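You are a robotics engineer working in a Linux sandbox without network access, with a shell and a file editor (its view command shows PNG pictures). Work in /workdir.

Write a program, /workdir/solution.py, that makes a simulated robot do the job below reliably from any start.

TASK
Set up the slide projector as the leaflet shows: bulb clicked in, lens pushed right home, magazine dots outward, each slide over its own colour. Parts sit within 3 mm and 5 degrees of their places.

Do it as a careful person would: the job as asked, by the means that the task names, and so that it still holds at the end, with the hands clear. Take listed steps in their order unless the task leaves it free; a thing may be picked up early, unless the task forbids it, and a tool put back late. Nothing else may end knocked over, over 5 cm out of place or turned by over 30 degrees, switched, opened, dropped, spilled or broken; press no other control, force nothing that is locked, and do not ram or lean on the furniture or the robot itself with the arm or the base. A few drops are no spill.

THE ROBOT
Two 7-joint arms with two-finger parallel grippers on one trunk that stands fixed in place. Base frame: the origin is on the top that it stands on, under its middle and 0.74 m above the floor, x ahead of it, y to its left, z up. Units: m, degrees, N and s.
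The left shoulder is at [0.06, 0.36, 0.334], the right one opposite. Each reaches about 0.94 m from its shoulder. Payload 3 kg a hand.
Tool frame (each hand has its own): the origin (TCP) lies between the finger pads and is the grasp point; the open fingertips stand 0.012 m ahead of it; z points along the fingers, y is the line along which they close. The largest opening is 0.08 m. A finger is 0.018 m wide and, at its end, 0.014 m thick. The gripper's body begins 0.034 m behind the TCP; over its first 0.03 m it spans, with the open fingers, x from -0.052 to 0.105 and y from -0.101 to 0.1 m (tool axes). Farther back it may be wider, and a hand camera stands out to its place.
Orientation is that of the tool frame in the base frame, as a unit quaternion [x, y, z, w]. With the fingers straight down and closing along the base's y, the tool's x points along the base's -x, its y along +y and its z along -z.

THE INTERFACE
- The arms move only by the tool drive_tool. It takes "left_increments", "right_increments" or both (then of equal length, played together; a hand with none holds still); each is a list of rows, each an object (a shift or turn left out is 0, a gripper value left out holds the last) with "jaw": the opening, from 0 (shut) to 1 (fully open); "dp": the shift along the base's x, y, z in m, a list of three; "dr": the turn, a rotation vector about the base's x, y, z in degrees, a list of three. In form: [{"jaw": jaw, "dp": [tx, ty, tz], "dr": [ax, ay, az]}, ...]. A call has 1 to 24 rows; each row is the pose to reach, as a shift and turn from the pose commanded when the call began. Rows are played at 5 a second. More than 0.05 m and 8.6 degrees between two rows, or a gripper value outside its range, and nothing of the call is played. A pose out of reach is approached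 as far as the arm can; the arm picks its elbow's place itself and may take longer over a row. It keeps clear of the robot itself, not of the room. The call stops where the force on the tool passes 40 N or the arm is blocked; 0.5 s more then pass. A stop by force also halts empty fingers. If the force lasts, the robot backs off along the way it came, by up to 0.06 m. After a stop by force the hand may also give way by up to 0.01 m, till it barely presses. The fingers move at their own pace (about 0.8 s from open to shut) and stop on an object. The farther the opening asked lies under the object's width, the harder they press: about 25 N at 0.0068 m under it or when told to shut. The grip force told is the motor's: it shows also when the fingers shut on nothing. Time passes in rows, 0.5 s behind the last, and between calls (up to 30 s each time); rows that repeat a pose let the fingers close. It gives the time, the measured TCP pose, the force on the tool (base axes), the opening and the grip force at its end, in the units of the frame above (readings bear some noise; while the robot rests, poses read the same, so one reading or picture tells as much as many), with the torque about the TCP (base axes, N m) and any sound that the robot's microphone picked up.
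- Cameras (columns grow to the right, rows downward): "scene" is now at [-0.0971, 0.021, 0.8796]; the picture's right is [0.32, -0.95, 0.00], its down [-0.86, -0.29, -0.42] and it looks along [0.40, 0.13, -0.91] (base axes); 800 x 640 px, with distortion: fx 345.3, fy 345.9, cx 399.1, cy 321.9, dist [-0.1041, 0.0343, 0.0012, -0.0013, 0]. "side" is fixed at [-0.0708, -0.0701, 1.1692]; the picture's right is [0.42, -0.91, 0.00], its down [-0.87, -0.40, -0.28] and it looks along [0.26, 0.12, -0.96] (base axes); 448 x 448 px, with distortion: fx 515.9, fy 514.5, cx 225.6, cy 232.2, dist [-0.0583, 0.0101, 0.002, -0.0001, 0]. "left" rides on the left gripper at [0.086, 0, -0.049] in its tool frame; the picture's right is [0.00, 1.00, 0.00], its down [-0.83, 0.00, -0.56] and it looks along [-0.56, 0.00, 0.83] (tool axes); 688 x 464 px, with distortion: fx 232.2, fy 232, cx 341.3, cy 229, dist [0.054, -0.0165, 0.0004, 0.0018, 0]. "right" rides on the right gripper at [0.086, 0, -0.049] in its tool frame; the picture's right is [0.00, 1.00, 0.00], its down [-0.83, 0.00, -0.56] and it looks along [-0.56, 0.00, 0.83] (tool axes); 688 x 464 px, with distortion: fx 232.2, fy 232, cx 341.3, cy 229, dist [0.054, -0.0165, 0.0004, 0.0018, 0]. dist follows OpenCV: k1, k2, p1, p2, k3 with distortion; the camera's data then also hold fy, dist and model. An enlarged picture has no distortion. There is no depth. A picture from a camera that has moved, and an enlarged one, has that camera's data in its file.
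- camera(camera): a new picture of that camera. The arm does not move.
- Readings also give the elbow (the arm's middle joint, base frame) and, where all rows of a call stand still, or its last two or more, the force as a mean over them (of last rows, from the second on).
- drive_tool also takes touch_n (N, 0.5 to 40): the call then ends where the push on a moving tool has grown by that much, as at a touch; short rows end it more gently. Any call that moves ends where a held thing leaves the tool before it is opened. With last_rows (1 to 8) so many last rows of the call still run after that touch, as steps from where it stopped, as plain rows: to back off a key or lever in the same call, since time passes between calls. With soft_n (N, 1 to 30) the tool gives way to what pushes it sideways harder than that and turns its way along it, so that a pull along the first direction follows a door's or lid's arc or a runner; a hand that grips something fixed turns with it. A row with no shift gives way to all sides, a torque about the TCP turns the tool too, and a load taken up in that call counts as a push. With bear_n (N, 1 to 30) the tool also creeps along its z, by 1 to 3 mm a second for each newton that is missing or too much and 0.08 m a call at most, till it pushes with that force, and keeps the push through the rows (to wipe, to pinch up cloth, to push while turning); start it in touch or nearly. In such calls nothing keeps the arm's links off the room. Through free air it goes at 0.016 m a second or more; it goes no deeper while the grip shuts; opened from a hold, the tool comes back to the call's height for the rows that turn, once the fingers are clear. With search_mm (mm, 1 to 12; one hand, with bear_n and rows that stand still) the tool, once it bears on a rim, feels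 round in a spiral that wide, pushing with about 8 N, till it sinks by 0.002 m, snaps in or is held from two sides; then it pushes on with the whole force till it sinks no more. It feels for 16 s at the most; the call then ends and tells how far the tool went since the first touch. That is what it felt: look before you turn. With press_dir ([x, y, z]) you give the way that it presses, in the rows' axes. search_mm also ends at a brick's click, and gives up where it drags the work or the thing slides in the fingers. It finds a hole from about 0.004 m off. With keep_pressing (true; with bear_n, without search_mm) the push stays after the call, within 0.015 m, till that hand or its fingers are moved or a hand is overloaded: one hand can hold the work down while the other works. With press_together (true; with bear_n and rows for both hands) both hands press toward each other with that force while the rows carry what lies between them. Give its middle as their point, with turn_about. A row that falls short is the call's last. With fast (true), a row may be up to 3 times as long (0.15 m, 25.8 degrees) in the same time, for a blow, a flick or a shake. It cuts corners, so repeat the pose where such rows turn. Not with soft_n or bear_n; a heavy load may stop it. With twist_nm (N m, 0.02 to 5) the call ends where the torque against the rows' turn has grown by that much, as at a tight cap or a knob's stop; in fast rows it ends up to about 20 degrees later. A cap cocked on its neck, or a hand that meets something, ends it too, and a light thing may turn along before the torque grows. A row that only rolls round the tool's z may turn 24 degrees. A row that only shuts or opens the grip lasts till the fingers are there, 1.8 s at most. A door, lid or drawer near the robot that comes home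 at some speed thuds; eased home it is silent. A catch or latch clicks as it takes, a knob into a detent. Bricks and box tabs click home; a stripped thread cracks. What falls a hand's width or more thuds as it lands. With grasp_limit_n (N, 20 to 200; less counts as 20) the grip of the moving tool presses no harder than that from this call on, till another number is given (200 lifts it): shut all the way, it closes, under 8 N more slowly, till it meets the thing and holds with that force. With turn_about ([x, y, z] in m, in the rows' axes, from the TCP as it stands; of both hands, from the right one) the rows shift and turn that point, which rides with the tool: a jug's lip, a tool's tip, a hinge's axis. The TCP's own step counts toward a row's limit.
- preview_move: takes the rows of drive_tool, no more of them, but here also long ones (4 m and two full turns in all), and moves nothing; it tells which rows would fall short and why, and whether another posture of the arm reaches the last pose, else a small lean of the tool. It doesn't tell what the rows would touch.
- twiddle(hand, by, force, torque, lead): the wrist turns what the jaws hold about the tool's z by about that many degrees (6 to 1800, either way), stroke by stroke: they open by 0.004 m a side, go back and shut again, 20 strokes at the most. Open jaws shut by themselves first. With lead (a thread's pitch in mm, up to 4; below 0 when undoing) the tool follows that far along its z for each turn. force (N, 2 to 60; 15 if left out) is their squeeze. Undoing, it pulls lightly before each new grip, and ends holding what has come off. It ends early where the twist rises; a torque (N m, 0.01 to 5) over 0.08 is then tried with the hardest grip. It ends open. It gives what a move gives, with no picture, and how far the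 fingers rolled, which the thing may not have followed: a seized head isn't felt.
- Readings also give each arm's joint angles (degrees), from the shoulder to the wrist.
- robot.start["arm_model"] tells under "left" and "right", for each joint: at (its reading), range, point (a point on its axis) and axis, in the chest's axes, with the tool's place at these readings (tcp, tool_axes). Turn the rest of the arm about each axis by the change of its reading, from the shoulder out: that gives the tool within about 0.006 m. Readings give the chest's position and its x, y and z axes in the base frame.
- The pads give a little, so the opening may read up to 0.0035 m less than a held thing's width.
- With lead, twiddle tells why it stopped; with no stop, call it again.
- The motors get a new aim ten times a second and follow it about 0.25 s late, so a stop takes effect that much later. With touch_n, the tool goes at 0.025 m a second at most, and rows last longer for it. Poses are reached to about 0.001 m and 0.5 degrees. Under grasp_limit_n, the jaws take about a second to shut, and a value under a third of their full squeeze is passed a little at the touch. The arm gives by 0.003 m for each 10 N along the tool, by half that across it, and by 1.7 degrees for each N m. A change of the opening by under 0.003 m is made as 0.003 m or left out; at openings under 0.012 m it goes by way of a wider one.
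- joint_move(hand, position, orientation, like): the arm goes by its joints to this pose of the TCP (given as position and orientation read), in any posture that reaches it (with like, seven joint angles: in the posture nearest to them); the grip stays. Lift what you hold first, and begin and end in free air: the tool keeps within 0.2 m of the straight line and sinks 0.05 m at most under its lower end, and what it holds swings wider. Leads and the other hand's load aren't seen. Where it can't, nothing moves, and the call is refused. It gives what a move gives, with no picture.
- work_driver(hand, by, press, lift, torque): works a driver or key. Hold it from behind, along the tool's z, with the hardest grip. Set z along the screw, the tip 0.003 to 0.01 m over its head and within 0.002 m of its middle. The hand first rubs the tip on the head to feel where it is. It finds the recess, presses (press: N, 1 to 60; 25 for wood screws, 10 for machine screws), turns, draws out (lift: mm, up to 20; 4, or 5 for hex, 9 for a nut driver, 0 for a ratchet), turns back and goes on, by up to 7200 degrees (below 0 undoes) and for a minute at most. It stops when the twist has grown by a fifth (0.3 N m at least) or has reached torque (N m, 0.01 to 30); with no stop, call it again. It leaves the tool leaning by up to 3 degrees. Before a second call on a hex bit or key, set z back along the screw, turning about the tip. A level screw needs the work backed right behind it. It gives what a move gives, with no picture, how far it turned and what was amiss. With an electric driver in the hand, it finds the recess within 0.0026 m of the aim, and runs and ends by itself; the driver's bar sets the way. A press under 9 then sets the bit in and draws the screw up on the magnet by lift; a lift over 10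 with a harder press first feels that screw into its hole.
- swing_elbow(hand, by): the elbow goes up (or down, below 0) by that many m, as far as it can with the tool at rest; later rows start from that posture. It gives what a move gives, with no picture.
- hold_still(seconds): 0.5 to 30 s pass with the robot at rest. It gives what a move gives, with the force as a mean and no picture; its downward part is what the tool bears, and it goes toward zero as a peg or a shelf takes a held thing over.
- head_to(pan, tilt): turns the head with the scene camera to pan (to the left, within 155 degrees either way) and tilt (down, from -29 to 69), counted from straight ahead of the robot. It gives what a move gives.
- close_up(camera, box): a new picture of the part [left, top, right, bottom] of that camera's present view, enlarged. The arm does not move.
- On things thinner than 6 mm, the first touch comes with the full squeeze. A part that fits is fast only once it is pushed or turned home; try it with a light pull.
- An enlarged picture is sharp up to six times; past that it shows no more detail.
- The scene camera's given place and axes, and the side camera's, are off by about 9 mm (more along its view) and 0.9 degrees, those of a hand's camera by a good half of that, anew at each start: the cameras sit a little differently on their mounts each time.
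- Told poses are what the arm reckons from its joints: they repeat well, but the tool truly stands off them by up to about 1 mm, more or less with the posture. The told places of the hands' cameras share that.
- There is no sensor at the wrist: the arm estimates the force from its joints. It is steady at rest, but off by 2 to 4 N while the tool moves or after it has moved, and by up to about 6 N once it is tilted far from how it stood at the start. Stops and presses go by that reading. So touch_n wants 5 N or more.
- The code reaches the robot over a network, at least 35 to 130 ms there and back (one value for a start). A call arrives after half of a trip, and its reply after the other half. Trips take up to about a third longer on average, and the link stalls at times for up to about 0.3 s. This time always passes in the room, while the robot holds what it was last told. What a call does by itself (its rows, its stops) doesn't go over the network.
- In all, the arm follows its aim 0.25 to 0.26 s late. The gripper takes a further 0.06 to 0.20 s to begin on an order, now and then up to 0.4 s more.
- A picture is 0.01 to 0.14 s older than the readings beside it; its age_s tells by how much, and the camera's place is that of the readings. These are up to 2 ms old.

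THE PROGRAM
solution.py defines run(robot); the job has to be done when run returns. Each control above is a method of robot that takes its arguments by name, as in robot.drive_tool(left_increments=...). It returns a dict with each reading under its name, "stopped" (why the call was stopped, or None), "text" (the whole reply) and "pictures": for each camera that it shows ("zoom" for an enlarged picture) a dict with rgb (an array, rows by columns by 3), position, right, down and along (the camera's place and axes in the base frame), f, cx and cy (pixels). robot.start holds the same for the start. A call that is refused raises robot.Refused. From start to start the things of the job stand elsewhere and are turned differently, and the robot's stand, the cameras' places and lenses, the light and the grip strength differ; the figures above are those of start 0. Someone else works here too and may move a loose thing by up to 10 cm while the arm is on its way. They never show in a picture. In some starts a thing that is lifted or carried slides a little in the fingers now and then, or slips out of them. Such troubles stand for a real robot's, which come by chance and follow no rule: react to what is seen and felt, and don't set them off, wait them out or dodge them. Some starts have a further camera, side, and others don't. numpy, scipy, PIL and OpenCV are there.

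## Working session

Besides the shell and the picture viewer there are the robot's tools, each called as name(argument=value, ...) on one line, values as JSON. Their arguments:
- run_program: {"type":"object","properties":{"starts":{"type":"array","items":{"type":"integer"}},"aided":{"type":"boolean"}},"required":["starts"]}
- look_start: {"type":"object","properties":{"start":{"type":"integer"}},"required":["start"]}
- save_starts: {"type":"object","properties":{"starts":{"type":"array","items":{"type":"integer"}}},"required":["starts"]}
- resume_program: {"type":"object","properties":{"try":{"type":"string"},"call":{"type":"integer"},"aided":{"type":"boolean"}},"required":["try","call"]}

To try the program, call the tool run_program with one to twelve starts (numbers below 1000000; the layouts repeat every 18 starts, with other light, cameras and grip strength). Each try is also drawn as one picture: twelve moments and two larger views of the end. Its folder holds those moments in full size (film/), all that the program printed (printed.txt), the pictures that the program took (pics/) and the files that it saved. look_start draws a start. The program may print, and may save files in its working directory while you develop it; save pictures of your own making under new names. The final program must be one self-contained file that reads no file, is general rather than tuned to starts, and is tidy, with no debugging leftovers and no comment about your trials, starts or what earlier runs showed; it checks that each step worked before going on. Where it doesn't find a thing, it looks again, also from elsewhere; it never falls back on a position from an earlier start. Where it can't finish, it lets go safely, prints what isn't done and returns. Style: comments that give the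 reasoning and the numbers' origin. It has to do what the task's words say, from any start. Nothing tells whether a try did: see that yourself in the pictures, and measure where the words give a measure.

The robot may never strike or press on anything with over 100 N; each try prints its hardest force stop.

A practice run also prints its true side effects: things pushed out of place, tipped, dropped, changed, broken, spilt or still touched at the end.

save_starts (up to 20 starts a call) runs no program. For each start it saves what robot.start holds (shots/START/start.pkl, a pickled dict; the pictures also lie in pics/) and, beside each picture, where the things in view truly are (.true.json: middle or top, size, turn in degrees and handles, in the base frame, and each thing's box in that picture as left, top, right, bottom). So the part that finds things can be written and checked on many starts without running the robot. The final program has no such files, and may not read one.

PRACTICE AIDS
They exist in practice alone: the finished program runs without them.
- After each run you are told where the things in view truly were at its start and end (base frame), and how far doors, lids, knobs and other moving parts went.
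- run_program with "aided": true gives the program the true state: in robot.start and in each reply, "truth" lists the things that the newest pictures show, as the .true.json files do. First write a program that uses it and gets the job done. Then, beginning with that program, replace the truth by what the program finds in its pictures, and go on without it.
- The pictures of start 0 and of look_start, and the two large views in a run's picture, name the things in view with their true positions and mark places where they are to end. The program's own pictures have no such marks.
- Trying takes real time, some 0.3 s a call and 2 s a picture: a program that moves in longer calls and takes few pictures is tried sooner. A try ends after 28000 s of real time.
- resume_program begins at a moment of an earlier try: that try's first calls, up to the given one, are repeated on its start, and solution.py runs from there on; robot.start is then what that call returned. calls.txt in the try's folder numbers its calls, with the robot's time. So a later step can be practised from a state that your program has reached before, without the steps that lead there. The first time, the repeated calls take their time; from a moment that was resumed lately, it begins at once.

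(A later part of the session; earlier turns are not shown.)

```bash
cd /workdir && cat dev.py measure.py m_proj2.py rect.py ex.py x3.py summ.py mont.py
```

```text
import pickle,time,sys,json,glob,os
for f in ('head','kin','room','edges'): exec(open(f'/workdir/src/{f}.py').read())
np.set_printoptions(precision=3,suppress=True,linewidth=200)
def draw(shot,items,scale=1,gain=1.0):
    im=cv2.resize(np.clip(shot.rgb[...,::-1]*gain,0,255).astype(np.uint8),None,fx=scale,fy=scale,interpolation=cv2.INTER_CUBIC)
    for shape,T in items:
        m=Marks(shape,T,shot,0.001,most=5000)
        if not len(m.index): continue
        ag=m.agreement(np.zeros(len(m.index)),0.0005).max(1)
        for p,a in zip(m.pixels,ag):
            cv2.circle(im,tuple(((p+0.5)*scale*16-8).astype(int)),16,(0,255,0) if a>0.4 else (0,0,255),-1,cv2.LINE_AA,4)
    return im
def sheet(ims,cols,out='v/a.png',w=None):
    if w: ims=[cv2.resize(i,(w,int(i.shape[0]*w/i.shape[1])),interpolation=cv2.INTER_AREA) for i in ims]
    h=max(i.shape[0] for i in ims);w=max(i.shape[1] for i in ims)
    ims=[cv2.copyMakeBorder(i,0,h-i.shape[0],0,w-i.shape[1],cv2.BORDER_CONSTANT) for i in ims]
    while len(ims)%cols: ims.append(np.zeros_like(ims[0]))
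    cv2.imwrite(out,np.vstack([np.hstack(ims[i:i+cols]) for i in range(0,len(ims),cols)]))
from dev import *
from scipy.optimize import least_squares
def measure(build,par,free,obs,poses,mounts,free_mounts=True,reaches=(0.003,0.002,0.001,0.001),pose_free=(0,1,5),view_sigma=(0.0004,0.001),verbose=True):
    """obs: list of (pic, posekey, mountkey). poses: dict key->T; mounts: dict key->T. per-view nuisance pose."""
    par=dict(par); pk=sorted({o[1] for o in obs}); mk=sorted({o[2] for o in obs})
    nuis=[np.zeros(6) for _ in obs]; par0=dict(par)
    shots=[Shot(o[0]) for o in obs]
    for reach in reaches:
        sh=build(par,None); counts=sh.counts
        var=[build({**par,k:par[k]+0.05},counts) for k in free]
        n=len(free)+6*len(pk)+6*len(mk)+6*len(obs); rows=[]
        for j,((pic,p,m),s) in enumerate(zip(obs,shots)):
            s.pose=twist(nuis[j]*0)@s.told@mounts[m]@twist(nuis[j]); T=poses[p]
            M=Marks(sh,T,s,reach,most=1500)
            if len(M.index)<10: continue
            J=np.zeros((len(M.index),n)); eye=apply(inv(T),s.eye)
            for i,v in enumerate(var):
                rowsv=np.vstack(v.rows)
                v.solids=[]
                P=v.seen_from(eye)[0][M.index]
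                J[:,i]=((s.project(apply(T,P))-M.pixels)*M.normal).sum(1)/0.05
            o=len(free)+6*pk.index(p); J[:,o:o+6]=M.slopes(T)*0.001
            Jc=np.stack([M.shifts(s.pose@twist(-d*1e-5)@inv(s.pose)@T)*1e5 for d in np.eye(6)],1)*0.001
            o=len(free)+6*len(pk)+6*mk.index(m); J[:,o:o+6]=Jc
            o=len(free)+6*len(pk)+6*len(mk)+6*j; J[:,o:o+6]=Jc
            rows.append((J,M))
        sig=np.r_[np.full(len(free),3.0),np.tile([20 if i in pose_free else 1e-3 for i in range(6)],len(pk)),np.full(6*len(mk),20 if free_mounts else 1e-3),np.tile([view_sigma[0]*1000]*3+[view_sigma[1]*1000]*3,len(obs))]
        x=np.zeros(n); x0=np.r_[[par[k]-par0[k] for k in free],np.zeros(6*len(pk)+6*len(mk)),np.ravel(nuis)*1000]
        for b in np.geomspace(reach*0.6,max(reach*0.2,0.0002),8):
            H=np.diag(sig**-2.);g=-(x+x0)/sig**2
            for J,M in rows:
                u=J@x; w=M.agreement(u,b); pull=(w*(M.offset-u[:,None])).sum(1)/(w.sum(1)+1e-9); w=w.max(1)/M.width(0.0003)**2*0.2
                H+=(J.T*w)@J; g+=J.T@(w*pull)
            x+=np.linalg.solve(H,g)
        for i,k in enumerate(free): par[k]+=x[i]
        o=len(free)
        for k in pk: poses[k]=poses[k]@twist(x[o:o+6]*0.001); o+=6
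        for k in mk: mounts[k]=mounts[k]@twist(x[o:o+6]*0.001); o+=6
        for j in range(len(obs)): nuis[j]=nuis[j]+x[o:o+6]*0.001; o+=6
        sc=[M.agreement(J@x,0.0005).max(1).mean() for J,M in rows]
    sd=np.sqrt(np.diag(np.linalg.inv(H)))
    if verbose:
        print('score',np.array(sc).round(2))
        print(', '.join('%s=%.2f(%.2f)'%(k,par[k],sd[i]) for i,k in enumerate(free)))
        for k in pk: print(k,poses[k][:3,3]*1000,Rotation.from_matrix(poses[k][:3,:3]).as_euler('xyz',degrees=True))
        for k in mk: print(k,mounts[k][:3,3]*1000,np.degrees(Rotation.from_matrix(mounts[k][:3,:3]).as_rotvec()))
        print('nuis rms',np.sqrt(np.mean(np.square(nuis),0))*1000)
    for j,s in enumerate(shots): s.pose=s.told@mounts[obs[j][2]]@twist(nuis[j])
    return par,shots
class PShape(Shape):
    """Shape with a frozen number of samples per feature"""
    def __init__(s,counts,spacing=2.0):
        super().__init__(spacing); s.fixed=None if counts is None else iter(counts); s.counts=[]
    def num(s,n):
        if s.fixed: n=next(s.fixed)
        s.counts.append(n); return n
    def line(self,a,b,*args,**kw):
        a,b=np.array(a,float),np.array(b,float); n=self.num(max(1,int(round(np.linalg.norm(b-a)/self.spacing))))
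        self.edge(a+(np.arange(n)[:,None]+0.5)/n*(b-a),unit(b-a),*args,**kw)
    def ring(self,centre,axis,r,*a,**k):
        n=self.num(max(8,int(2*np.pi*r/self.spacing))); old=self.spacing; self.spacing=2*np.pi*r/(n+0.5)
        out=super().ring(centre,axis,r,*a,**k); self.spacing=old; return out
from measure import *
par,poses,mounts=pickle.load(open('m_proj.pkl','rb'))
par.update(dx1=3,sri=9,sr2=7.6,sch=2,tin=4,hin=4,ch=3,tch=3,bri2=18.5,bch=3,wall=2,sw=1.5,sin=3,tip=21,rb=6,rd=2)
def build(p,counts):
    p=type('P',(),p); s=PShape(counts)
    s.block(-125,125,-95,95,-10,p.H,p.rb)
    s.block(p.dx0,p.dx1,p.yc-p.dw,p.yc+p.dw,p.H-3,p.dz,p.rd)
    s.block(p.dx0,p.dx1,p.yc-p.dw,p.yc+p.dw,p.H,p.H+1,outline=True)
    c=np.array([p.sx,p.yc,0])
    s.drum(c,'z',p.sr,p.dz,p.sz,hides=False); s.ring(c,'z',p.sri,p.sz,(0,1),(-1,1)); s.ring(c,'z',p.sr2,p.sz-p.sch,(-1,1),(-1,0)); s.drum(c,'z',p.sr,p.dz,p.sz-3.5,rims=(0,0),flanks=False)
    for x,w in((p.cx,p.cw),(p.fx,p.fw)):
        for g in(1,-1):
            y=lambda v:p.yc+g*v
            s.bar([(y(p.hy),p.dz),(y(p.hy),p.hz),(y(p.hy-p.wall),p.hz),(y(p.hy-p.hin),p.hz-p.ch),(y(p.hy-p.hin),p.dz)],x-w,x+w,'yzx')
            for k in(1,-1):
                s.bar([(x+k*w,p.dz),(x+k*w,p.hz),(x+k*(w-p.sw),p.hz),(x+k*(w-p.sin),p.hz-p.ch),(x+k*(w-p.sin),p.dz)],y(p.tip),y(p.hy-p.hin),'xzy')
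    for g in(1,-1):
        s.bar([(p.tx+g*p.tl,p.H),(p.tx+g*p.tl,p.tz),(p.tx+g*(p.tl-p.top),p.tz),(p.tx+g*(p.tl-p.tin),p.tz-p.tch),(p.tx+g*(p.tl-p.tin),p.H)],p.ty-p.tw,p.ty+p.tw,'xzy')
        s.bar([(p.ty+g*p.tw,p.H),(p.ty+g*p.tw,p.tz),(p.ty+g*(p.tw-p.top),p.tz),(p.ty+g*(p.tw-p.tin),p.tz-p.tch),(p.ty+g*(p.tw-p.tin),p.H)],p.tx-p.tl+p.tin,p.tx+p.tl-p.tin,'yzx',ends=False)
    s.block(p.gx0,p.gx1,p.yc-p.gw,p.yc+p.gw,p.H-5,p.gz,p.rg)
    s.block(p.gx0-0.3,p.gx0+1,p.yc-p.wy,p.yc+p.wy,p.wz0,p.wz1)
    c=np.array([0,p.yc,p.bz]); s.drum(c,'x',p.br,p.gx1,p.bx,rims=(False,True),hides=False); s.drum(c,'x',p.br,p.gx1,p.bx-4.5,rims=(0,0),flanks=False); s.ring(c,'x',p.bri,p.bx,(0,1),(-1,1)); s.ring(c,'x',p.bri2,p.bx-p.bch,(-1,1),(-1,0))
    return s
obs=[]
for n,f in ((1,'runs/007_start1/survey1.pkl'),(5,'runs/008_start5/survey2.pkl')):
    for l in pickle.load(open(f,'rb')):
        if l['tag'] in('proj','deck','barrel'): obs.append((l['pic'],n,(n,l['hand'])))
free=[k for k in par if k not in('gz',)]
par,shots=measure(build,par,free,obs,poses,mounts,reaches=(0.002,0.0015,0.001,0.001,0.0007))
pickle.dump((par,poses,mounts),open('m_proj2.pkl','wb'))
sh=build(par,None)
sheet([draw(shots[i],[(sh,poses[obs[i][1]])]) for i in (6,7,8)],3,w=660)
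import numpy as np, pickle, cv2
from scipy.spatial.transform import Rotation
exec(open('src/kin.py').read())
from ba import campose
def rect(c,T,ur,vr,s,mount=np.zeros(6),grid=10,gain=1.0):
    # plane z=0 of T; u along x, v along y (up); mm
    C=campose(c)@twist(mount)
    u,v=np.meshgrid(np.arange(ur[0],ur[1],s),np.arange(vr[1],vr[0],-s))
    X=apply(inv(C)@T,np.stack([u,v,0*u],-1)/1000)
    o=cv2.remap(np.ascontiguousarray(c['rgb'][...,::-1]),(X[...,0]/X[...,2]*c['f']+c['cx']).astype('f4'),(X[...,1]/X[...,2]*c['f']+c['cy']).astype('f4'),cv2.INTER_CUBIC)
    o=np.clip(o*gain,0,255).astype(np.uint8); g=o.copy()
    for a in range(int(np.ceil(ur[0]/grid))*grid,int(ur[1]),grid):
        x=int(round((a-ur[0])/s)); cv2.line(g,(x,0),(x,o.shape[0]),(0,255,0),1); cv2.putText(o,str(a),(x+1,10),0,0.35,(0,255,255))
    for a in range(int(np.ceil(vr[0]/grid))*grid,int(vr[1]),grid):
        y=int(round((vr[1]-a)/s)); cv2.line(g,(0,y),(o.shape[1],y),(0,255,0),1); cv2.putText(o,str(a),(0,y-1),0,0.35,(0,255,255))
    return cv2.addWeighted(o,0.8,g,0.2,0)

CAMERA = pose((0.086, 0, -0.049), np.array([[0, 1, 0], [-0.8274, 0, -0.5616], [-0.5616, 0, 0.8274]]).T)
import pickle
class Ex:
    def __init__(s,robot):
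        s.r=robot; s.read=dict(robot.start); s.boxes=[]; s.log=[]
        s.truth={t['name']:t for t in robot.start['truth']}
        for t in s.truth.values():
            T=pose(t['centre'])@turn('z',t['yaw'])
            h=np.array(t['size'])/2
            if t['tilt']>45: h=np.array([.03,.03,.015])
            s.boxes.append((T,h))
    def call(s,name,**k):
        r=getattr(s.r,name)(**k); s.read.update(r); return r
    def a(s,h): return np.array(s.read[h+'_joint angles'])
    def space(s,h): return Space(h,s.boxes,s.a('left' if h=='right' else 'right'),s.read[h+'_width'])
    def travel(s,h,goal):
        way=route(s.space(h),s.a(h),goal)
        if way is None: print('no route'); return False
        for c in way:
            a=s.a(h); n=int(np.ceil(np.abs(c-a).max()/70))
            for i in range(1,n+1):
                like=a+(c-a)*i/n; T=tool_pose(h,like); t=s.read['time']; b=s.a(h)
                try:
                    s.call('joint_move',hand=h,position=T[:3,3].tolist(),orientation=Rotation.from_matrix(T[:3,:3]).as_quat().tolist(),like=like.tolist())
                except s.r.Refused as e:
                    print('refused',e,like.round()); return False
                off=np.abs(s.a(h)-like).max()
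                if off>10 or s.read['stopped']: print('jm %.0f %.1fs off %.1f'%(np.abs(like-b).max(),s.read['time']-t,off),like.round(),s.a(h),s.read['stopped'])
        return True
    def look(s,h,p,az,el,dist,tag,span=0.16,rolls=range(-180,180,30)):
        # camera at azimuth az, elevation el from the point p
        d=-np.array([np.cos(np.radians(el))*np.cos(np.radians(az)),np.cos(np.radians(el))*np.sin(np.radians(az)),np.sin(np.radians(el))])
        sp=s.space(h); best=None
        for roll in rolls:
            T=pose(np.array(p)-dist*d)@turn('z',az)@turn('y',-90-el)@turn('z',roll)@turn('y',20)@shift(-0.086,0,0.049)
            if sp.tool_gap(T[None])[0]<0.025: continue
            P=postures(h,T,8)
            if not len(P): continue
            g=sp.link_gaps(P)
            sc=np.minimum(np.minimum(P-LOW,HIGH-P).min(1),15)*4-np.abs(P-s.a(h)).max(1)*0.3-abs(roll)*0.2
            sc[(g[0]<0.04)|(g[1]<0.02)]=-1e9
            i=np.argmax(sc)
            if sc[i]>-1e8 and (best is None or sc[i]>best[0]): best=(sc[i],P[i])
        if best is None: print('no view',tag,az,el); return
        if not s.travel(h,best[1]): return
        s.call('hold_still',seconds=1.0)
        s.shot(h,p,span,tag)
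    def shot(s,h,p,span,tag):
        T=pose(s.read[h+'_position'],Rotation.from_quat(s.read[h+'_orientation']).as_matrix())
        X=apply(inv(T@CAMERA),p); u,v=X[:2]/X[2]*232+[341,229]; w=max(58,span/2/X[2]*232)
        b=[max(0,u-w),max(0,v-w*0.674),min(688,u+w),min(464,v+w*0.674)]
        c=s.r.close_up(camera=h,box=[int(x) for x in b])['pictures']['zoom']
        s.log.append(dict(tag=tag,hand=h,pic=c,tool=T,angles=s.a(h),width=s.read[h+'_width']))
def run(robot):
    e=Ex(robot); t=e.truth
    e.look('left',[0.5,0.45,0.0],180,90,0.25,'park')
    e.look('right',[0.5,-0.55,0.0],180,90,0.25,'park')
    for jaw in (1,0.75,0.5,0.25,0.0,1):
        e.call('drive_tool',left_increments=[{'jaw':jaw}]*3,right_increments=[{'jaw':jaw}]*3)
        e.call('hold_still',seconds=0.5)
        for h in('left','right'):
            T=pose(e.read[h+'_position'],Rotation.from_quat(e.read[h+'_orientation']).as_matrix())
            w=e.read[h+'_width']
            for sgn in ((1,-1) if jaw>0.3 else (0,)):
                e.shot(h,apply(T,[0,sgn*(w/2+0.008),-0.003]),0.055 if sgn else 0.07,'fing')
    P=pose(t['slide projector']['centre'][:2]+[0])@turn('z',t['slide projector']['yaw'])
    y=t['slide projector']['yaw']
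    for h in('left','right'):
        for roll in (0,60,120,180,-120,-60):
            e.look(h,apply(P,[0,0,.05]),0,90,0.25,'proj',0.42,rolls=[roll])
        for az in (45,135,225,315):
            e.look(h,apply(P,[0,0,.05]),y+az,60,0.27,'proj',0.40)
        if h=='left':
            for n,span in (('projector bulb',.09),('condenser lens',.13)):
                c=t[n]['centre']
                for az,el in ((0,90),(0,55),(90,55),(180,55),(270,55)):
                    e.look(h,c,t[n]['yaw']+az,el,0.19,n.split()[-1]+n[0],span)
            e.look('left',[0.5,0.45,0.0],180,90,0.25,'park')
    L=pose(t['leaflet']['centre'])@turn('z',t['leaflet']['yaw'])
    for x,z in ((-0.05,0.04),(0.06,0.04),(0.15,0.04),(-0.15,-0.01),(-0.05,-0.01),(0.06,-0.01),(0.15,-0.01),(0.1,-0.08),(-0.1,-0.08)):
        e.look('right',apply(L,[x,-0.045+0.4*z,z]),180,45,0.22,'leaf',0.15)
    e.look('right',[0,0,0.25],-30,30,0.4,'pole',0.9)
    e.look('right',[0.06,0.36,0.05],-70,50,0.35,'foot',0.4)
    e.look('right',[0.06,0.36,0.05],-30,40,0.35,'foot',0.4)
    e.look('right',[0.25,0.4,0.45],-80,0,0.5,'arm',1.0)
    pickle.dump(e.log,open('survey2.pkl','wb'))
import pickle,json,glob,sys
import numpy as np
for s in map(int,sys.argv[1:]):
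    d=pickle.load(open(f'shots/{s}/start.pkl','rb'))
    th={}
    for f in glob.glob(f'shots/{s}/pics/*.true.json'):
        for t in json.load(open(f))['things']: th[t['name']]=t
    print('==',s,list(d['pictures']),'L',d['left_position'],d['left_orientation'],'R',d['right_position'],d['right_orientation'],d['head pan, tilt'],d['chest position'])
    print('   sh',d['arm_model']['left']['point'][0],d['arm_model']['right']['point'][0], 'cam',d['pictures']['scene']['position'],d['pictures']['scene']['f'],d['pictures']['scene']['rgb'].shape,d['pictures']['left']['f'],d['pictures']['left']['rgb'].shape)
    for n,t in th.items():
        print('   %-18s'%n,t['centre'],t['size'],t['yaw'],t['tilt'],t['foot_top_z'],{k:v for k,v in t.items() if k not in('name','centre','size','yaw','tilt','foot_top_z','box')} or '')
import sys,cv2,numpy as np
# mont.py out cols width files...
out,cols,w=sys.argv[1],int(sys.argv[2]),int(sys.argv[3])
ims=[]
for f in sys.argv[4:]:
    im=cv2.imread(f); im=cv2.resize(im,(w,int(im.shape[0]*w/im.shape[1])),interpolation=cv2.INTER_AREA)
    cv2.putText(im,f.split('/')[-1][:-4],(4,16),0,0.5,(0,255,255),1); ims.append(im)
h=max(i.shape[0] for i in ims)
ims=[np.vstack([i,np.zeros((h-i.shape[0],w,3),np.uint8)]) for i in ims]
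while len(ims)%cols: ims.append(np.zeros_like(ims[0]))
cv2.imwrite(out,np.vstack([np.hstack(ims[i:i+cols]) for i in range(0,len(ims),cols)]))
```

View /workdir/start0/pics/000_scene.png

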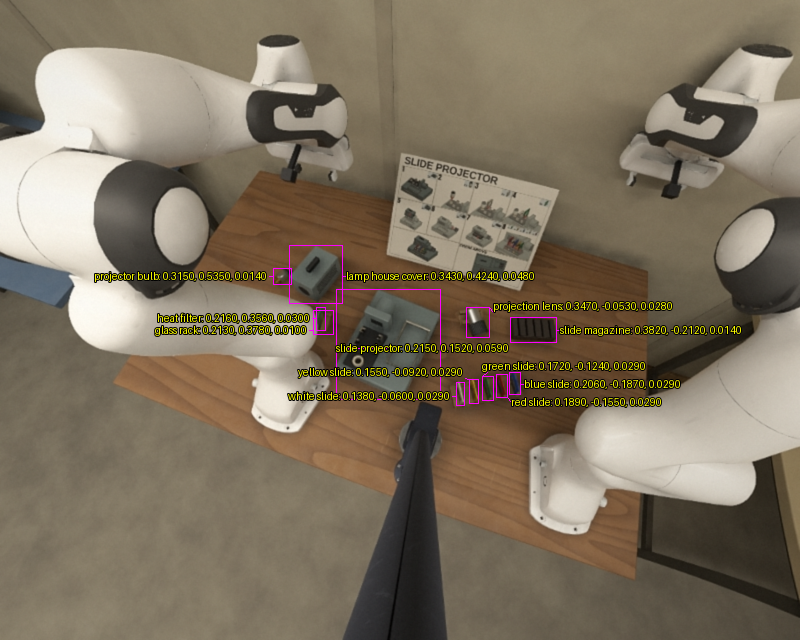

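```bash
cd /workdir && python3 summ.py 0 1 5 && python3 -c "
import pickle
for f in ('runs/007_start1/survey1.pkl','runs/008_start5/survey2.pkl'):
    L=pickle.load(open(f,'rb')); print([(i+1,l['tag'],l['hand'][0]) for i,l in enumerate(L)])
print(pickle.load(open('m_proj2.pkl','rb'))[0])
"; ls s1 s2; cat dump.py
```

```text
== 0 ['scene', 'right', 'left', 'side'] L [0.4643, 0.4219, 0.3132] [0.0, 1.0, 0.0, 0.0] R [0.6943, -0.3591, 0.3125] [0.0, 1.0, 0.001, 0.0] [18.5, 64.9] [-0.0001, -0.0002, 0.3342]
   sh [0.06, 0.36, 0.0] [0.06, -0.36, 0.0] cam [-0.0971  0.021   0.8796] 345.3 (640, 800, 3) 232.2 (464, 688, 3)
   slide projector    [0.215, 0.152, 0.059] [0.25, 0.19, 0.118] -6.0 0 [0.0, 0.118] 
   condenser lens     [0.21, 0.4, 0.03] [0.01, 0.052, 0.052] -82.0 0 [0.004, 0.056] 
   heat filter        [0.216, 0.356, 0.03] [0.005, 0.052, 0.052] -82.0 0 [0.004, 0.056] 
   lamp house cover   [0.343, 0.424, 0.048] [0.124, 0.08, 0.096] -12.0 0 [0.0, 0.096] 
   projection lens    [0.347, -0.053, 0.028] [0.072, 0.046, 0.046] -145.0 14 [-0.004, 0.06] 
   slide magazine     [0.382, -0.212, 0.014] [0.118, 0.058, 0.028] 105.0 0 [0.0, 0.028] 
   red slide          [0.189, -0.155, 0.029] [0.003, 0.05, 0.05] -62.0 0 [0.004, 0.054] 
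   white slide        [0.138, -0.06, 0.029] [0.003, 0.05, 0.05] -62.0 0 [0.004, 0.054] 
   blue slide         [0.206, -0.187, 0.029] [0.003, 0.05, 0.05] -62.0 0 [0.004, 0.054] 
   yellow slide       [0.155, -0.092, 0.029] [0.003, 0.05, 0.05] -62.0 0 [0.004, 0.054] 
   green slide        [0.172, -0.124, 0.029] [0.003, 0.05, 0.05] -62.0 0 [0.004, 0.054] 
   projector bulb     [0.315, 0.535, 0.014] [0.028, 0.028, 0.057] 85.0 90 [0.0, 0.028] 
   glass rack         [0.213, 0.378, 0.01] [0.09, 0.06, 0.02] -82.0 0 [0.0, 0.02] 
   lamp block         [0.21, 0.495, 0.01] [0.06, 0.06, 0.019] -90.0 0 [0.0, 0.019] 
== 1 ['scene', 'right', 'left', 'side'] L [0.5353, 0.1621, 0.3215] [-0.001, 1.0, 0.0, 0.0] R [0.535, -0.34, 0.3197] [0.0, 1.0, 0.0, 0.0] [-8.2, 65.7] [0.0001, 0.0001, 0.334]
   sh [0.06, 0.36, 0.0] [0.06, -0.36, 0.0] cam [-0.0956 -0.0094  0.8786] 352.0 (640, 800, 3) 232.2 (464, 688, 3)
   slide projector    [0.288, 0.007, 0.059] [0.25, 0.19, 0.118] -74.0 0 [0.0, 0.118] 
   condenser lens     [0.256, 0.244, 0.03] [0.01, 0.052, 0.052] -93.0 0 [0.004, 0.056] 
   heat filter        [0.254, 0.2, 0.03] [0.005, 0.052, 0.052] -93.0 0 [0.004, 0.056] 
   lamp house cover   [0.367, 0.328, 0.048] [0.124, 0.08, 0.096] -89.0 0 [0.0, 0.096] 
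   projection lens    [0.357, -0.192, 0.023] [0.072, 0.046, 0.046] 94.0 0 [0.0, 0.046] 
   slide magazine     [0.385, -0.448, 0.014] [0.118, 0.058, 0.028] 116.0 0 [0.0, 0.028] 
   red slide          [0.262, -0.343, 0.029] [0.003, 0.05, 0.05] -71.0 0 [0.004, 0.054] 
   white slide        [0.226, -0.242, 0.029] [0.003, 0.05, 0.05] -71.0 0 [0.004, 0.054] 
   blue slide         [0.274, -0.377, 0.029] [0.003, 0.05, 0.05] -71.0 0 [0.004, 0.054] 
   yellow slide       [0.238, -0.276, 0.029] [0.003, 0.05, 0.05] -71.0 0 [0.004, 0.054] 
   green slide        [0.25, -0.31, 0.029] [0.003, 0.05, 0.05] -71.0 0 [0.004, 0.054] 
   projector bulb     [0.176, 0.28, 0.014] [0.028, 0.028, 0.057] 34.0 90 [0.0, 0.028] 
   leaflet            [0.588, -0.028, 0.133] [0.42, 0.193, 0.265] -88.0 0 [0.0, 0.265] 
   lens cradle        [0.425, -0.225, 0.008] [0.072, 0.044, 0.016] -90.0 0 [0.0, 0.016] 
   slide rack         [0.25, -0.31, 0.009] [0.18, 0.059, 0.018] -71.0 0 [0.0, 0.018] 
   glass rack         [0.255, 0.222, 0.01] [0.09, 0.06, 0.02] -93.0 0 [0.0, 0.02] 
== 5 ['scene', 'right', 'left', 'side'] L [0.6497, 0.1557, 0.2934] [-0.001, 1.0, 0.0, 0.0] R [0.5356, -0.3879, 0.3554] [0.0, 1.0, 0.0, -0.001] [-3.6, 60.5] [-0.0, -0.0001, 0.3339]
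   sh [0.06, 0.36, 0.0] [0.06, -0.36, 0.0] cam [-0.0878 -0.0046  0.8848] 391.3 (640, 800, 3) 232.2 (464, 688, 3)
   slide projector    [0.253, -0.03, 0.059] [0.25, 0.19, 0.118] 4.0 0 [0.0, 0.118] 
   condenser lens     [0.205, 0.253, 0.03] [0.01, 0.052, 0.052] -115.0 0 [0.004, 0.056] 
   heat filter        [0.186, 0.213, 0.03] [0.005, 0.052, 0.052] -115.0 0 [0.004, 0.056] 
   lamp house cover   [0.393, 0.203, 0.048] [0.124, 0.08, 0.096] -77.0 0 [0.0, 0.096] 
   projection lens    [0.518, -0.281, 0.023] [0.072, 0.046, 0.046] 64.0 0 [0.0, 0.046] 
   slide magazine     [0.409, -0.422, 0.014] [0.118, 0.058, 0.028] -63.0 0 [0.0, 0.028] 
   red slide          [0.268, -0.293, 0.029] [0.003, 0.05, 0.05] -93.0 0 [0.004, 0.054] 
   white slide        [0.272, -0.186, 0.029] [0.003, 0.05, 0.05] -93.0 0 [0.004, 0.054] 
   blue slide         [0.266, -0.329, 0.029] [0.003, 0.05, 0.05] -93.0 0 [0.004, 0.054] 
   yellow slide       [0.271, -0.222, 0.029] [0.003, 0.05, 0.05] -93.0 0 [0.004, 0.054] 
   green slide        [0.269, -0.257, 0.029] [0.003, 0.05, 0.05] -93.0 0 [0.004, 0.054] 
   projector bulb     [0.39, 0.379, 0.014] [0.028, 0.028, 0.057] 172.0 90 [0.0, 0.028] 
   leaflet            [0.627, 0.027, 0.133] [0.42, 0.193, 0.265] -95.0 0 [0.0, 0.265] 
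   lens cradle        [0.425, -0.225, 0.008] [0.072, 0.044, 0.016] -90.0 0 [0.0, 0.016] 
[(1, 'park', 'l'), (2, 'fingers', 'r'), (3, 'proj', 'r'), (4, 'proj', 'r'), (5, 'proj', 'r'), (6, 'proj', 'r'), (7, 'proj', 'r'), (8, 'proj', 'r'), (9, 'deck', 'r'), (10, 'deck', 'r'), (11, 'barrel', 'r'), (12, 'barrel', 'r'), (13, 'barrel', 'r'), (14, 'magazines', 'r'), (15, 'magazines', 'r'), (16, 'magazines', 'r'), (17, 'magazines', 'r'), (18, 'magazines', 'r'), (19, 'racks', 'r'), (20, 'racks', 'r'), (21, 'racks', 'r'), (22, 'lensp', 'r'), (23, 'lensp', 'r'), (24, 'cradlel', 'r'), (25, 'park', 'r'), (26, 'coverl', 'l'), (27, 'coverl', 'l'), (28, 'coverl', 'l'), (29, 'coverl', 'l'), (30, 'rackg', 'l'), (31, 'foot', 'l')]
[(1, 'park', 'r'), (2, 'fing', 'l'), (3, 'fing', 'l'), (4, 'fing', 'r'), (5, 'fing', 'r'), (6, 'fing', 'l'), (7, 'fing', 'l'), (8, 'fing', 'r'), (9, 'fing', 'r'), (10, 'fing', 'l'), (11, 'fing', 'l'), (12, 'fing', 'r'), (13, 'fing', 'r'), (14, 'fing', 'l'), (15, 'fing', 'r'), (16, 'fing', 'l'), (17, 'fing', 'r'), (18, 'fing', 'l'), (19, 'fing', 'l'), (20, 'fing', 'r'), (21, 'fing', 'r'), (22, 'proj', 'l'), (23, 'proj', 'l'), (24, 'proj', 'l'), (25, 'proj', 'l'), (26, 'proj', 'l'), (27, 'proj', 'l'), (28, 'bulbp', 'l'), (29, 'bulbp', 'l'), (30, 'bulbp', 'l'), (31, 'bulbp', 'l'), (32, 'bulbp', 'l'), (33, 'lensc', 'l'), (34, 'lensc', 'l'), (35, 'park', 'l'), (36, 'proj', 'r'), (37, 'proj', 'r'), (38, 'proj', 'r'), (39, 'proj', 'r'), (40, 'proj', 'r'), (41, 'proj', 'r'), (42, 'leaf', 'r'), (43, 'leaf', 'r'), (44, 'leaf', 'r'), (45, 'leaf', 'r'), (46, 'leaf', 'r'), (47, 'pole', 'r'), (48, 'foot', 'r'), (49, 'foot', 'r'), (50, 'arm', 'r')]
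{'H': np.float64(50.12257840272481), 'rb': np.float64(6.220322516364121), 'dx0': np.float64(-112.84621991379643), 'dx1': np.float64(3.0225683737942424), 'yc': np.float64(41.93789089841079), 'dw': np.float64(35.897548683214325), 'dz': np.float64(58.33132538308866), 'rd': np.float64(2.5908566879218045), 'sx': np.float64(-92.85617563794848), 'sr': np.float64(13.08477186601534), 'sri': np.float64(8.155635832872916), 'sz': np.float64(69.98944879342686), 'cx': np.float64(-53.920308994593036), 'cw': np.float64(8.406282422833659), 'fx': np.float64(-18.037606569335352), 'fw': np.float64(5.878696023570907), 'hy': np.float64(30.486276045018712), 'hz': np.float64(83.79072203850126), 'tip': np.float64(20.1848591435529), 'wall': np.float64(1.9191692676253072), 'tx': np.float64(-0.017672229137171307), 'ty': np.float64(-54.01048790451479), 'tl': np.float64(63.99822062952795), 'tw': np.float64(34.22873544173845), 'tz': np.float64(58.9149902188881), 'top': np.float64(2.2189229545447366), 'tin': np.float64(4.10425727649797), 'gx0': np.float64(13.974886251680333), 'gx1': np.float64(35.8414376805947), 'gw': np.float64(33.9305019704246), 'gz': 118, 'rg': np.float64(2.883007239181408), 'bz': np.float64(83.89045028761088), 'br': np.float64(24.4683353355651), 'bri': np.float64(20.549014700003056), 'bx': np.float64(77.97194062631695), 'wy': np.float64(16.955783373654626), 'wz0': np.float64(71.96292619449953), 'wz1': np.float64(96.18853434628232), 'ch': np.float64(3.400085878505208), 'sr2': np.float64(8.243425305751243), 'sch': np.float64(0.839443957520661), 'hin': np.float64(4.090285805997523), 'tch': np.float64(2.3430287759412325), 'bri2': np.float64(18.505592967573293), 'bch': np.float64(2.021671495594162), 'sw': np.float64(0.7649506055658124), 'sin': np.float64(2.981545914141397)}
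s1:
00_park.png
01_fingers.png
02_proj.png
03_proj.png
04_proj.png
05_proj.png
06_proj.png
07_proj.png
08_deck.png
09_deck.png
10_barrel.png
11_barrel.png
12_barrel.png
13_magazines.png
14_magazines.png
15_magazines.png
16_magazines.png
17_magazines.png
18_racks.png
19_racks.png
20_racks.png
21_lensp.png
22_lensp.png
23_cradlel.png
24_park.png
25_coverl.png
26_coverl.png
27_coverl.png
28_coverl.png
29_rackg.png
30_foot.png

s2:
00_park.png
01_fing.png
02_fing.png
03_fing.png
04_fing.png
05_fing.png
06_fing.png
07_fing.png
08_fing.png
09_fing.png
10_fing.png
11_fing.png
12_fing.png
13_fing.png
14_fing.png
15_fing.png
16_fing.png
17_fing.png
18_fing.png
19_fing.png
20_fing.png
21_proj.png
22_proj.png
23_proj.png
24_proj.png
25_proj.png
26_proj.png
27_bulbp.png
28_bulbp.png
29_bulbp.png
30_bulbp.png
31_bulbp.png
32_lensc.png
33_lensc.png
34_park.png
35_proj.png
36_proj.png
37_proj.png
38_proj.png
39_proj.png
40_proj.png
41_leaf.png
42_leaf.png
43_leaf.png
44_leaf.png
45_leaf.png
46_pole.png
47_foot.png
48_foot.png
49_arm.png
import pickle,sys,cv2,os
L=pickle.load(open(sys.argv[1],'rb')); d=sys.argv[2]; os.makedirs(d,exist_ok=True)
for i,l in enumerate(L):
    cv2.imwrite(f'{d}/{i:02d}_{l["tag"]}.png',l['pic']['rgb'][...,::-1])
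print(os.listdir(d).__len__(), [f'{i}{l["tag"]}' for i,l in enumerate(L)])
```

```bash
cd /workdir && python3 mont.py v/a.png 4 480 s1/02_proj.png s1/08_deck.png s1/10_barrel.png s1/13_magazines.png s1/15_magazines.png s1/18_racks.png s1/19_racks.png s1/21_lensp.png s1/22_lensp.png s1/23_cradlel.png s1/25_coverl.png s1/27_coverl.png s1/29_rackg.png s2/28_bulbp.png s2/32_lensc.png s2/33_lensc.png
```

```text
(no output)
```

View /workdir/v/a.png

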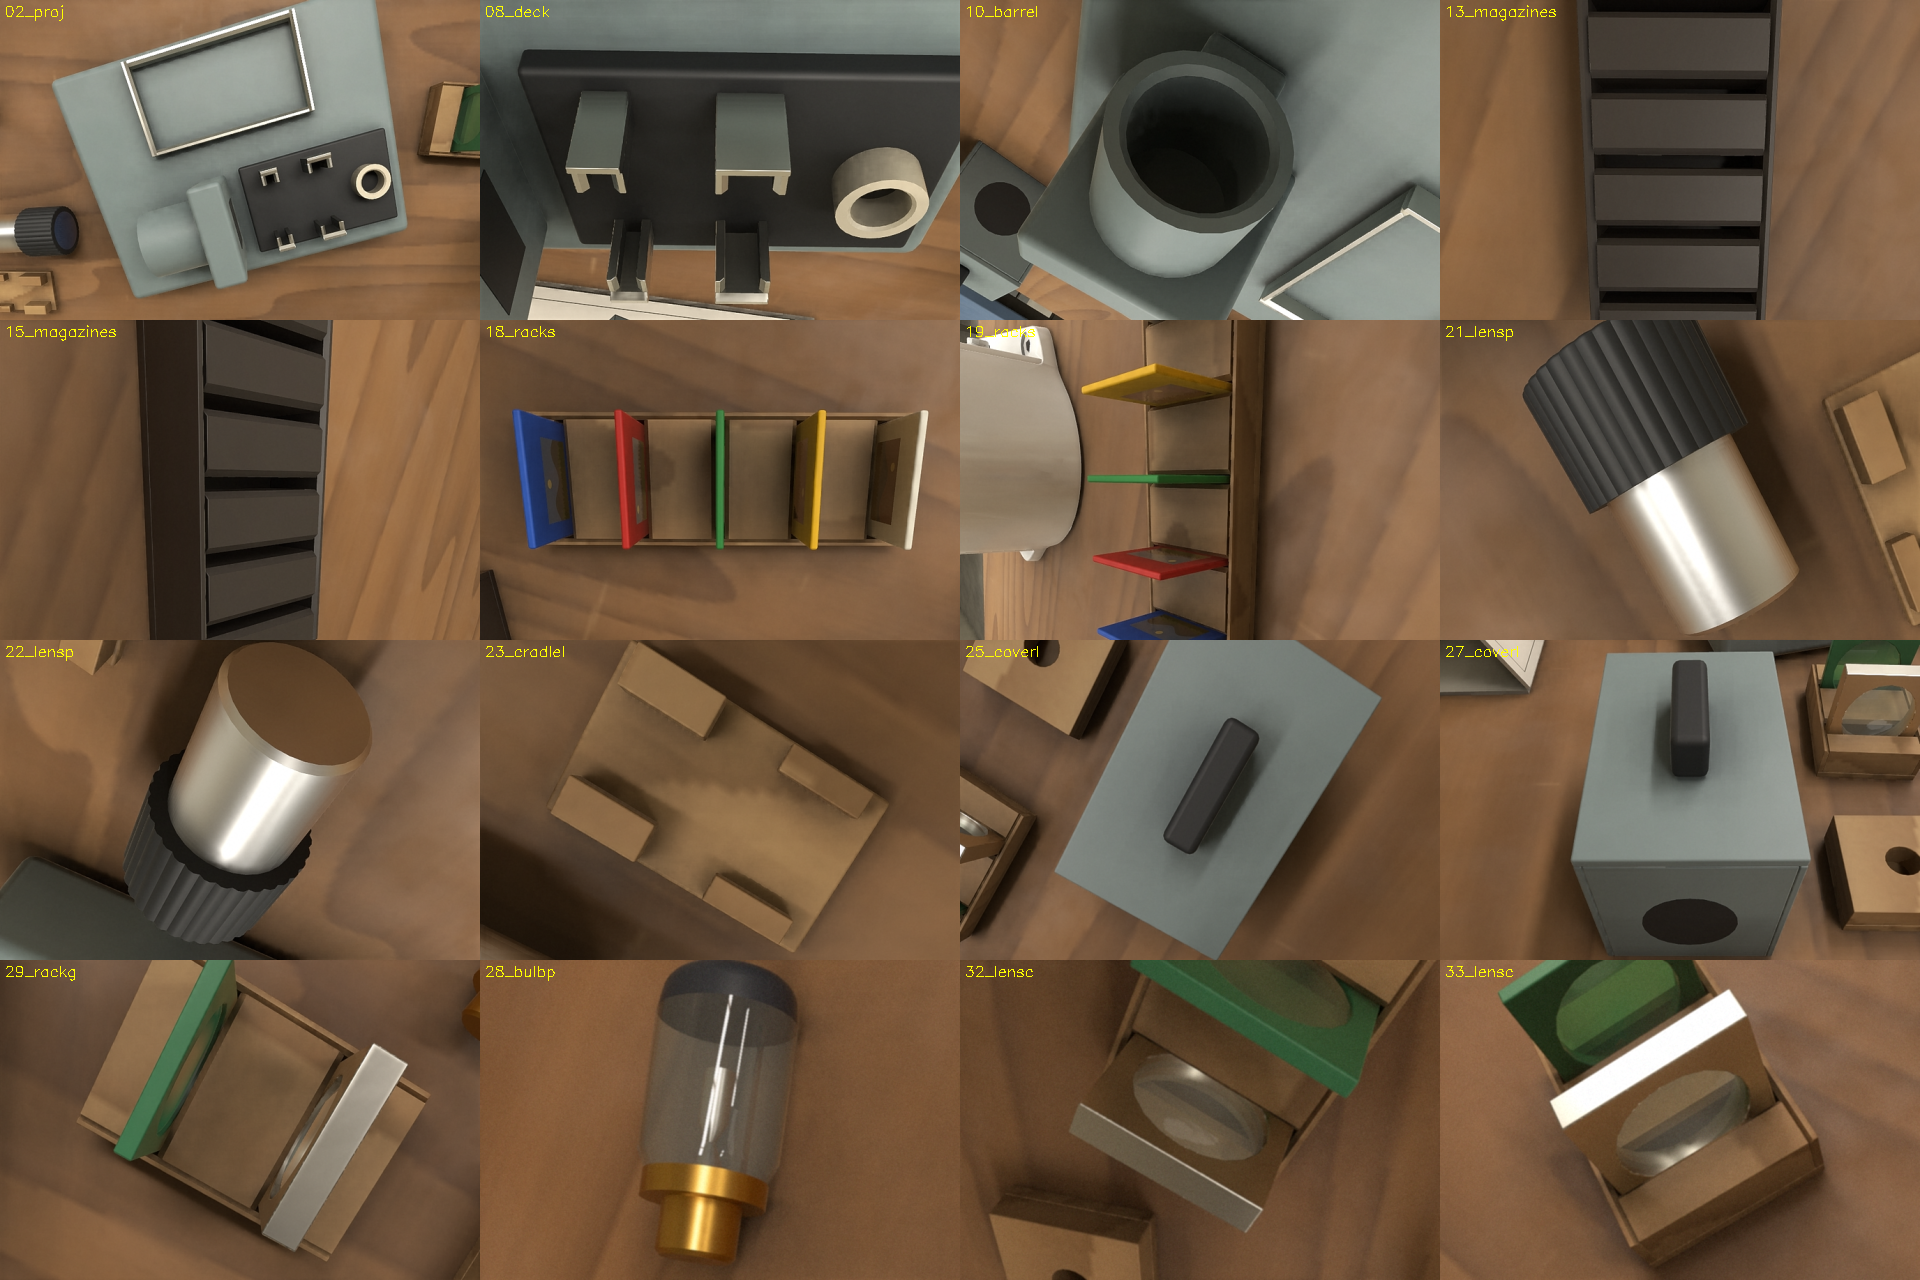

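```bash
cd /workdir && python3 mont.py v/a.png 3 640 s2/41_leaf.png s2/42_leaf.png s2/43_leaf.png s2/44_leaf.png s2/45_leaf.png s2/46_pole.png; python3 mont.py v/b.png 4 480 s2/01_fing.png s2/02_fing.png s2/09_fing.png s2/13_fing.png s2/15_fing.png s2/16_fing.png s1/01_fingers.png s2/00_park.png s1/14_magazines.png s1/16_magazines.png s1/17_magazines.png s1/20_racks.png s1/26_coverl.png s1/28_coverl.png s2/47_foot.png s2/49_arm.png
```

```text
(no output)
```

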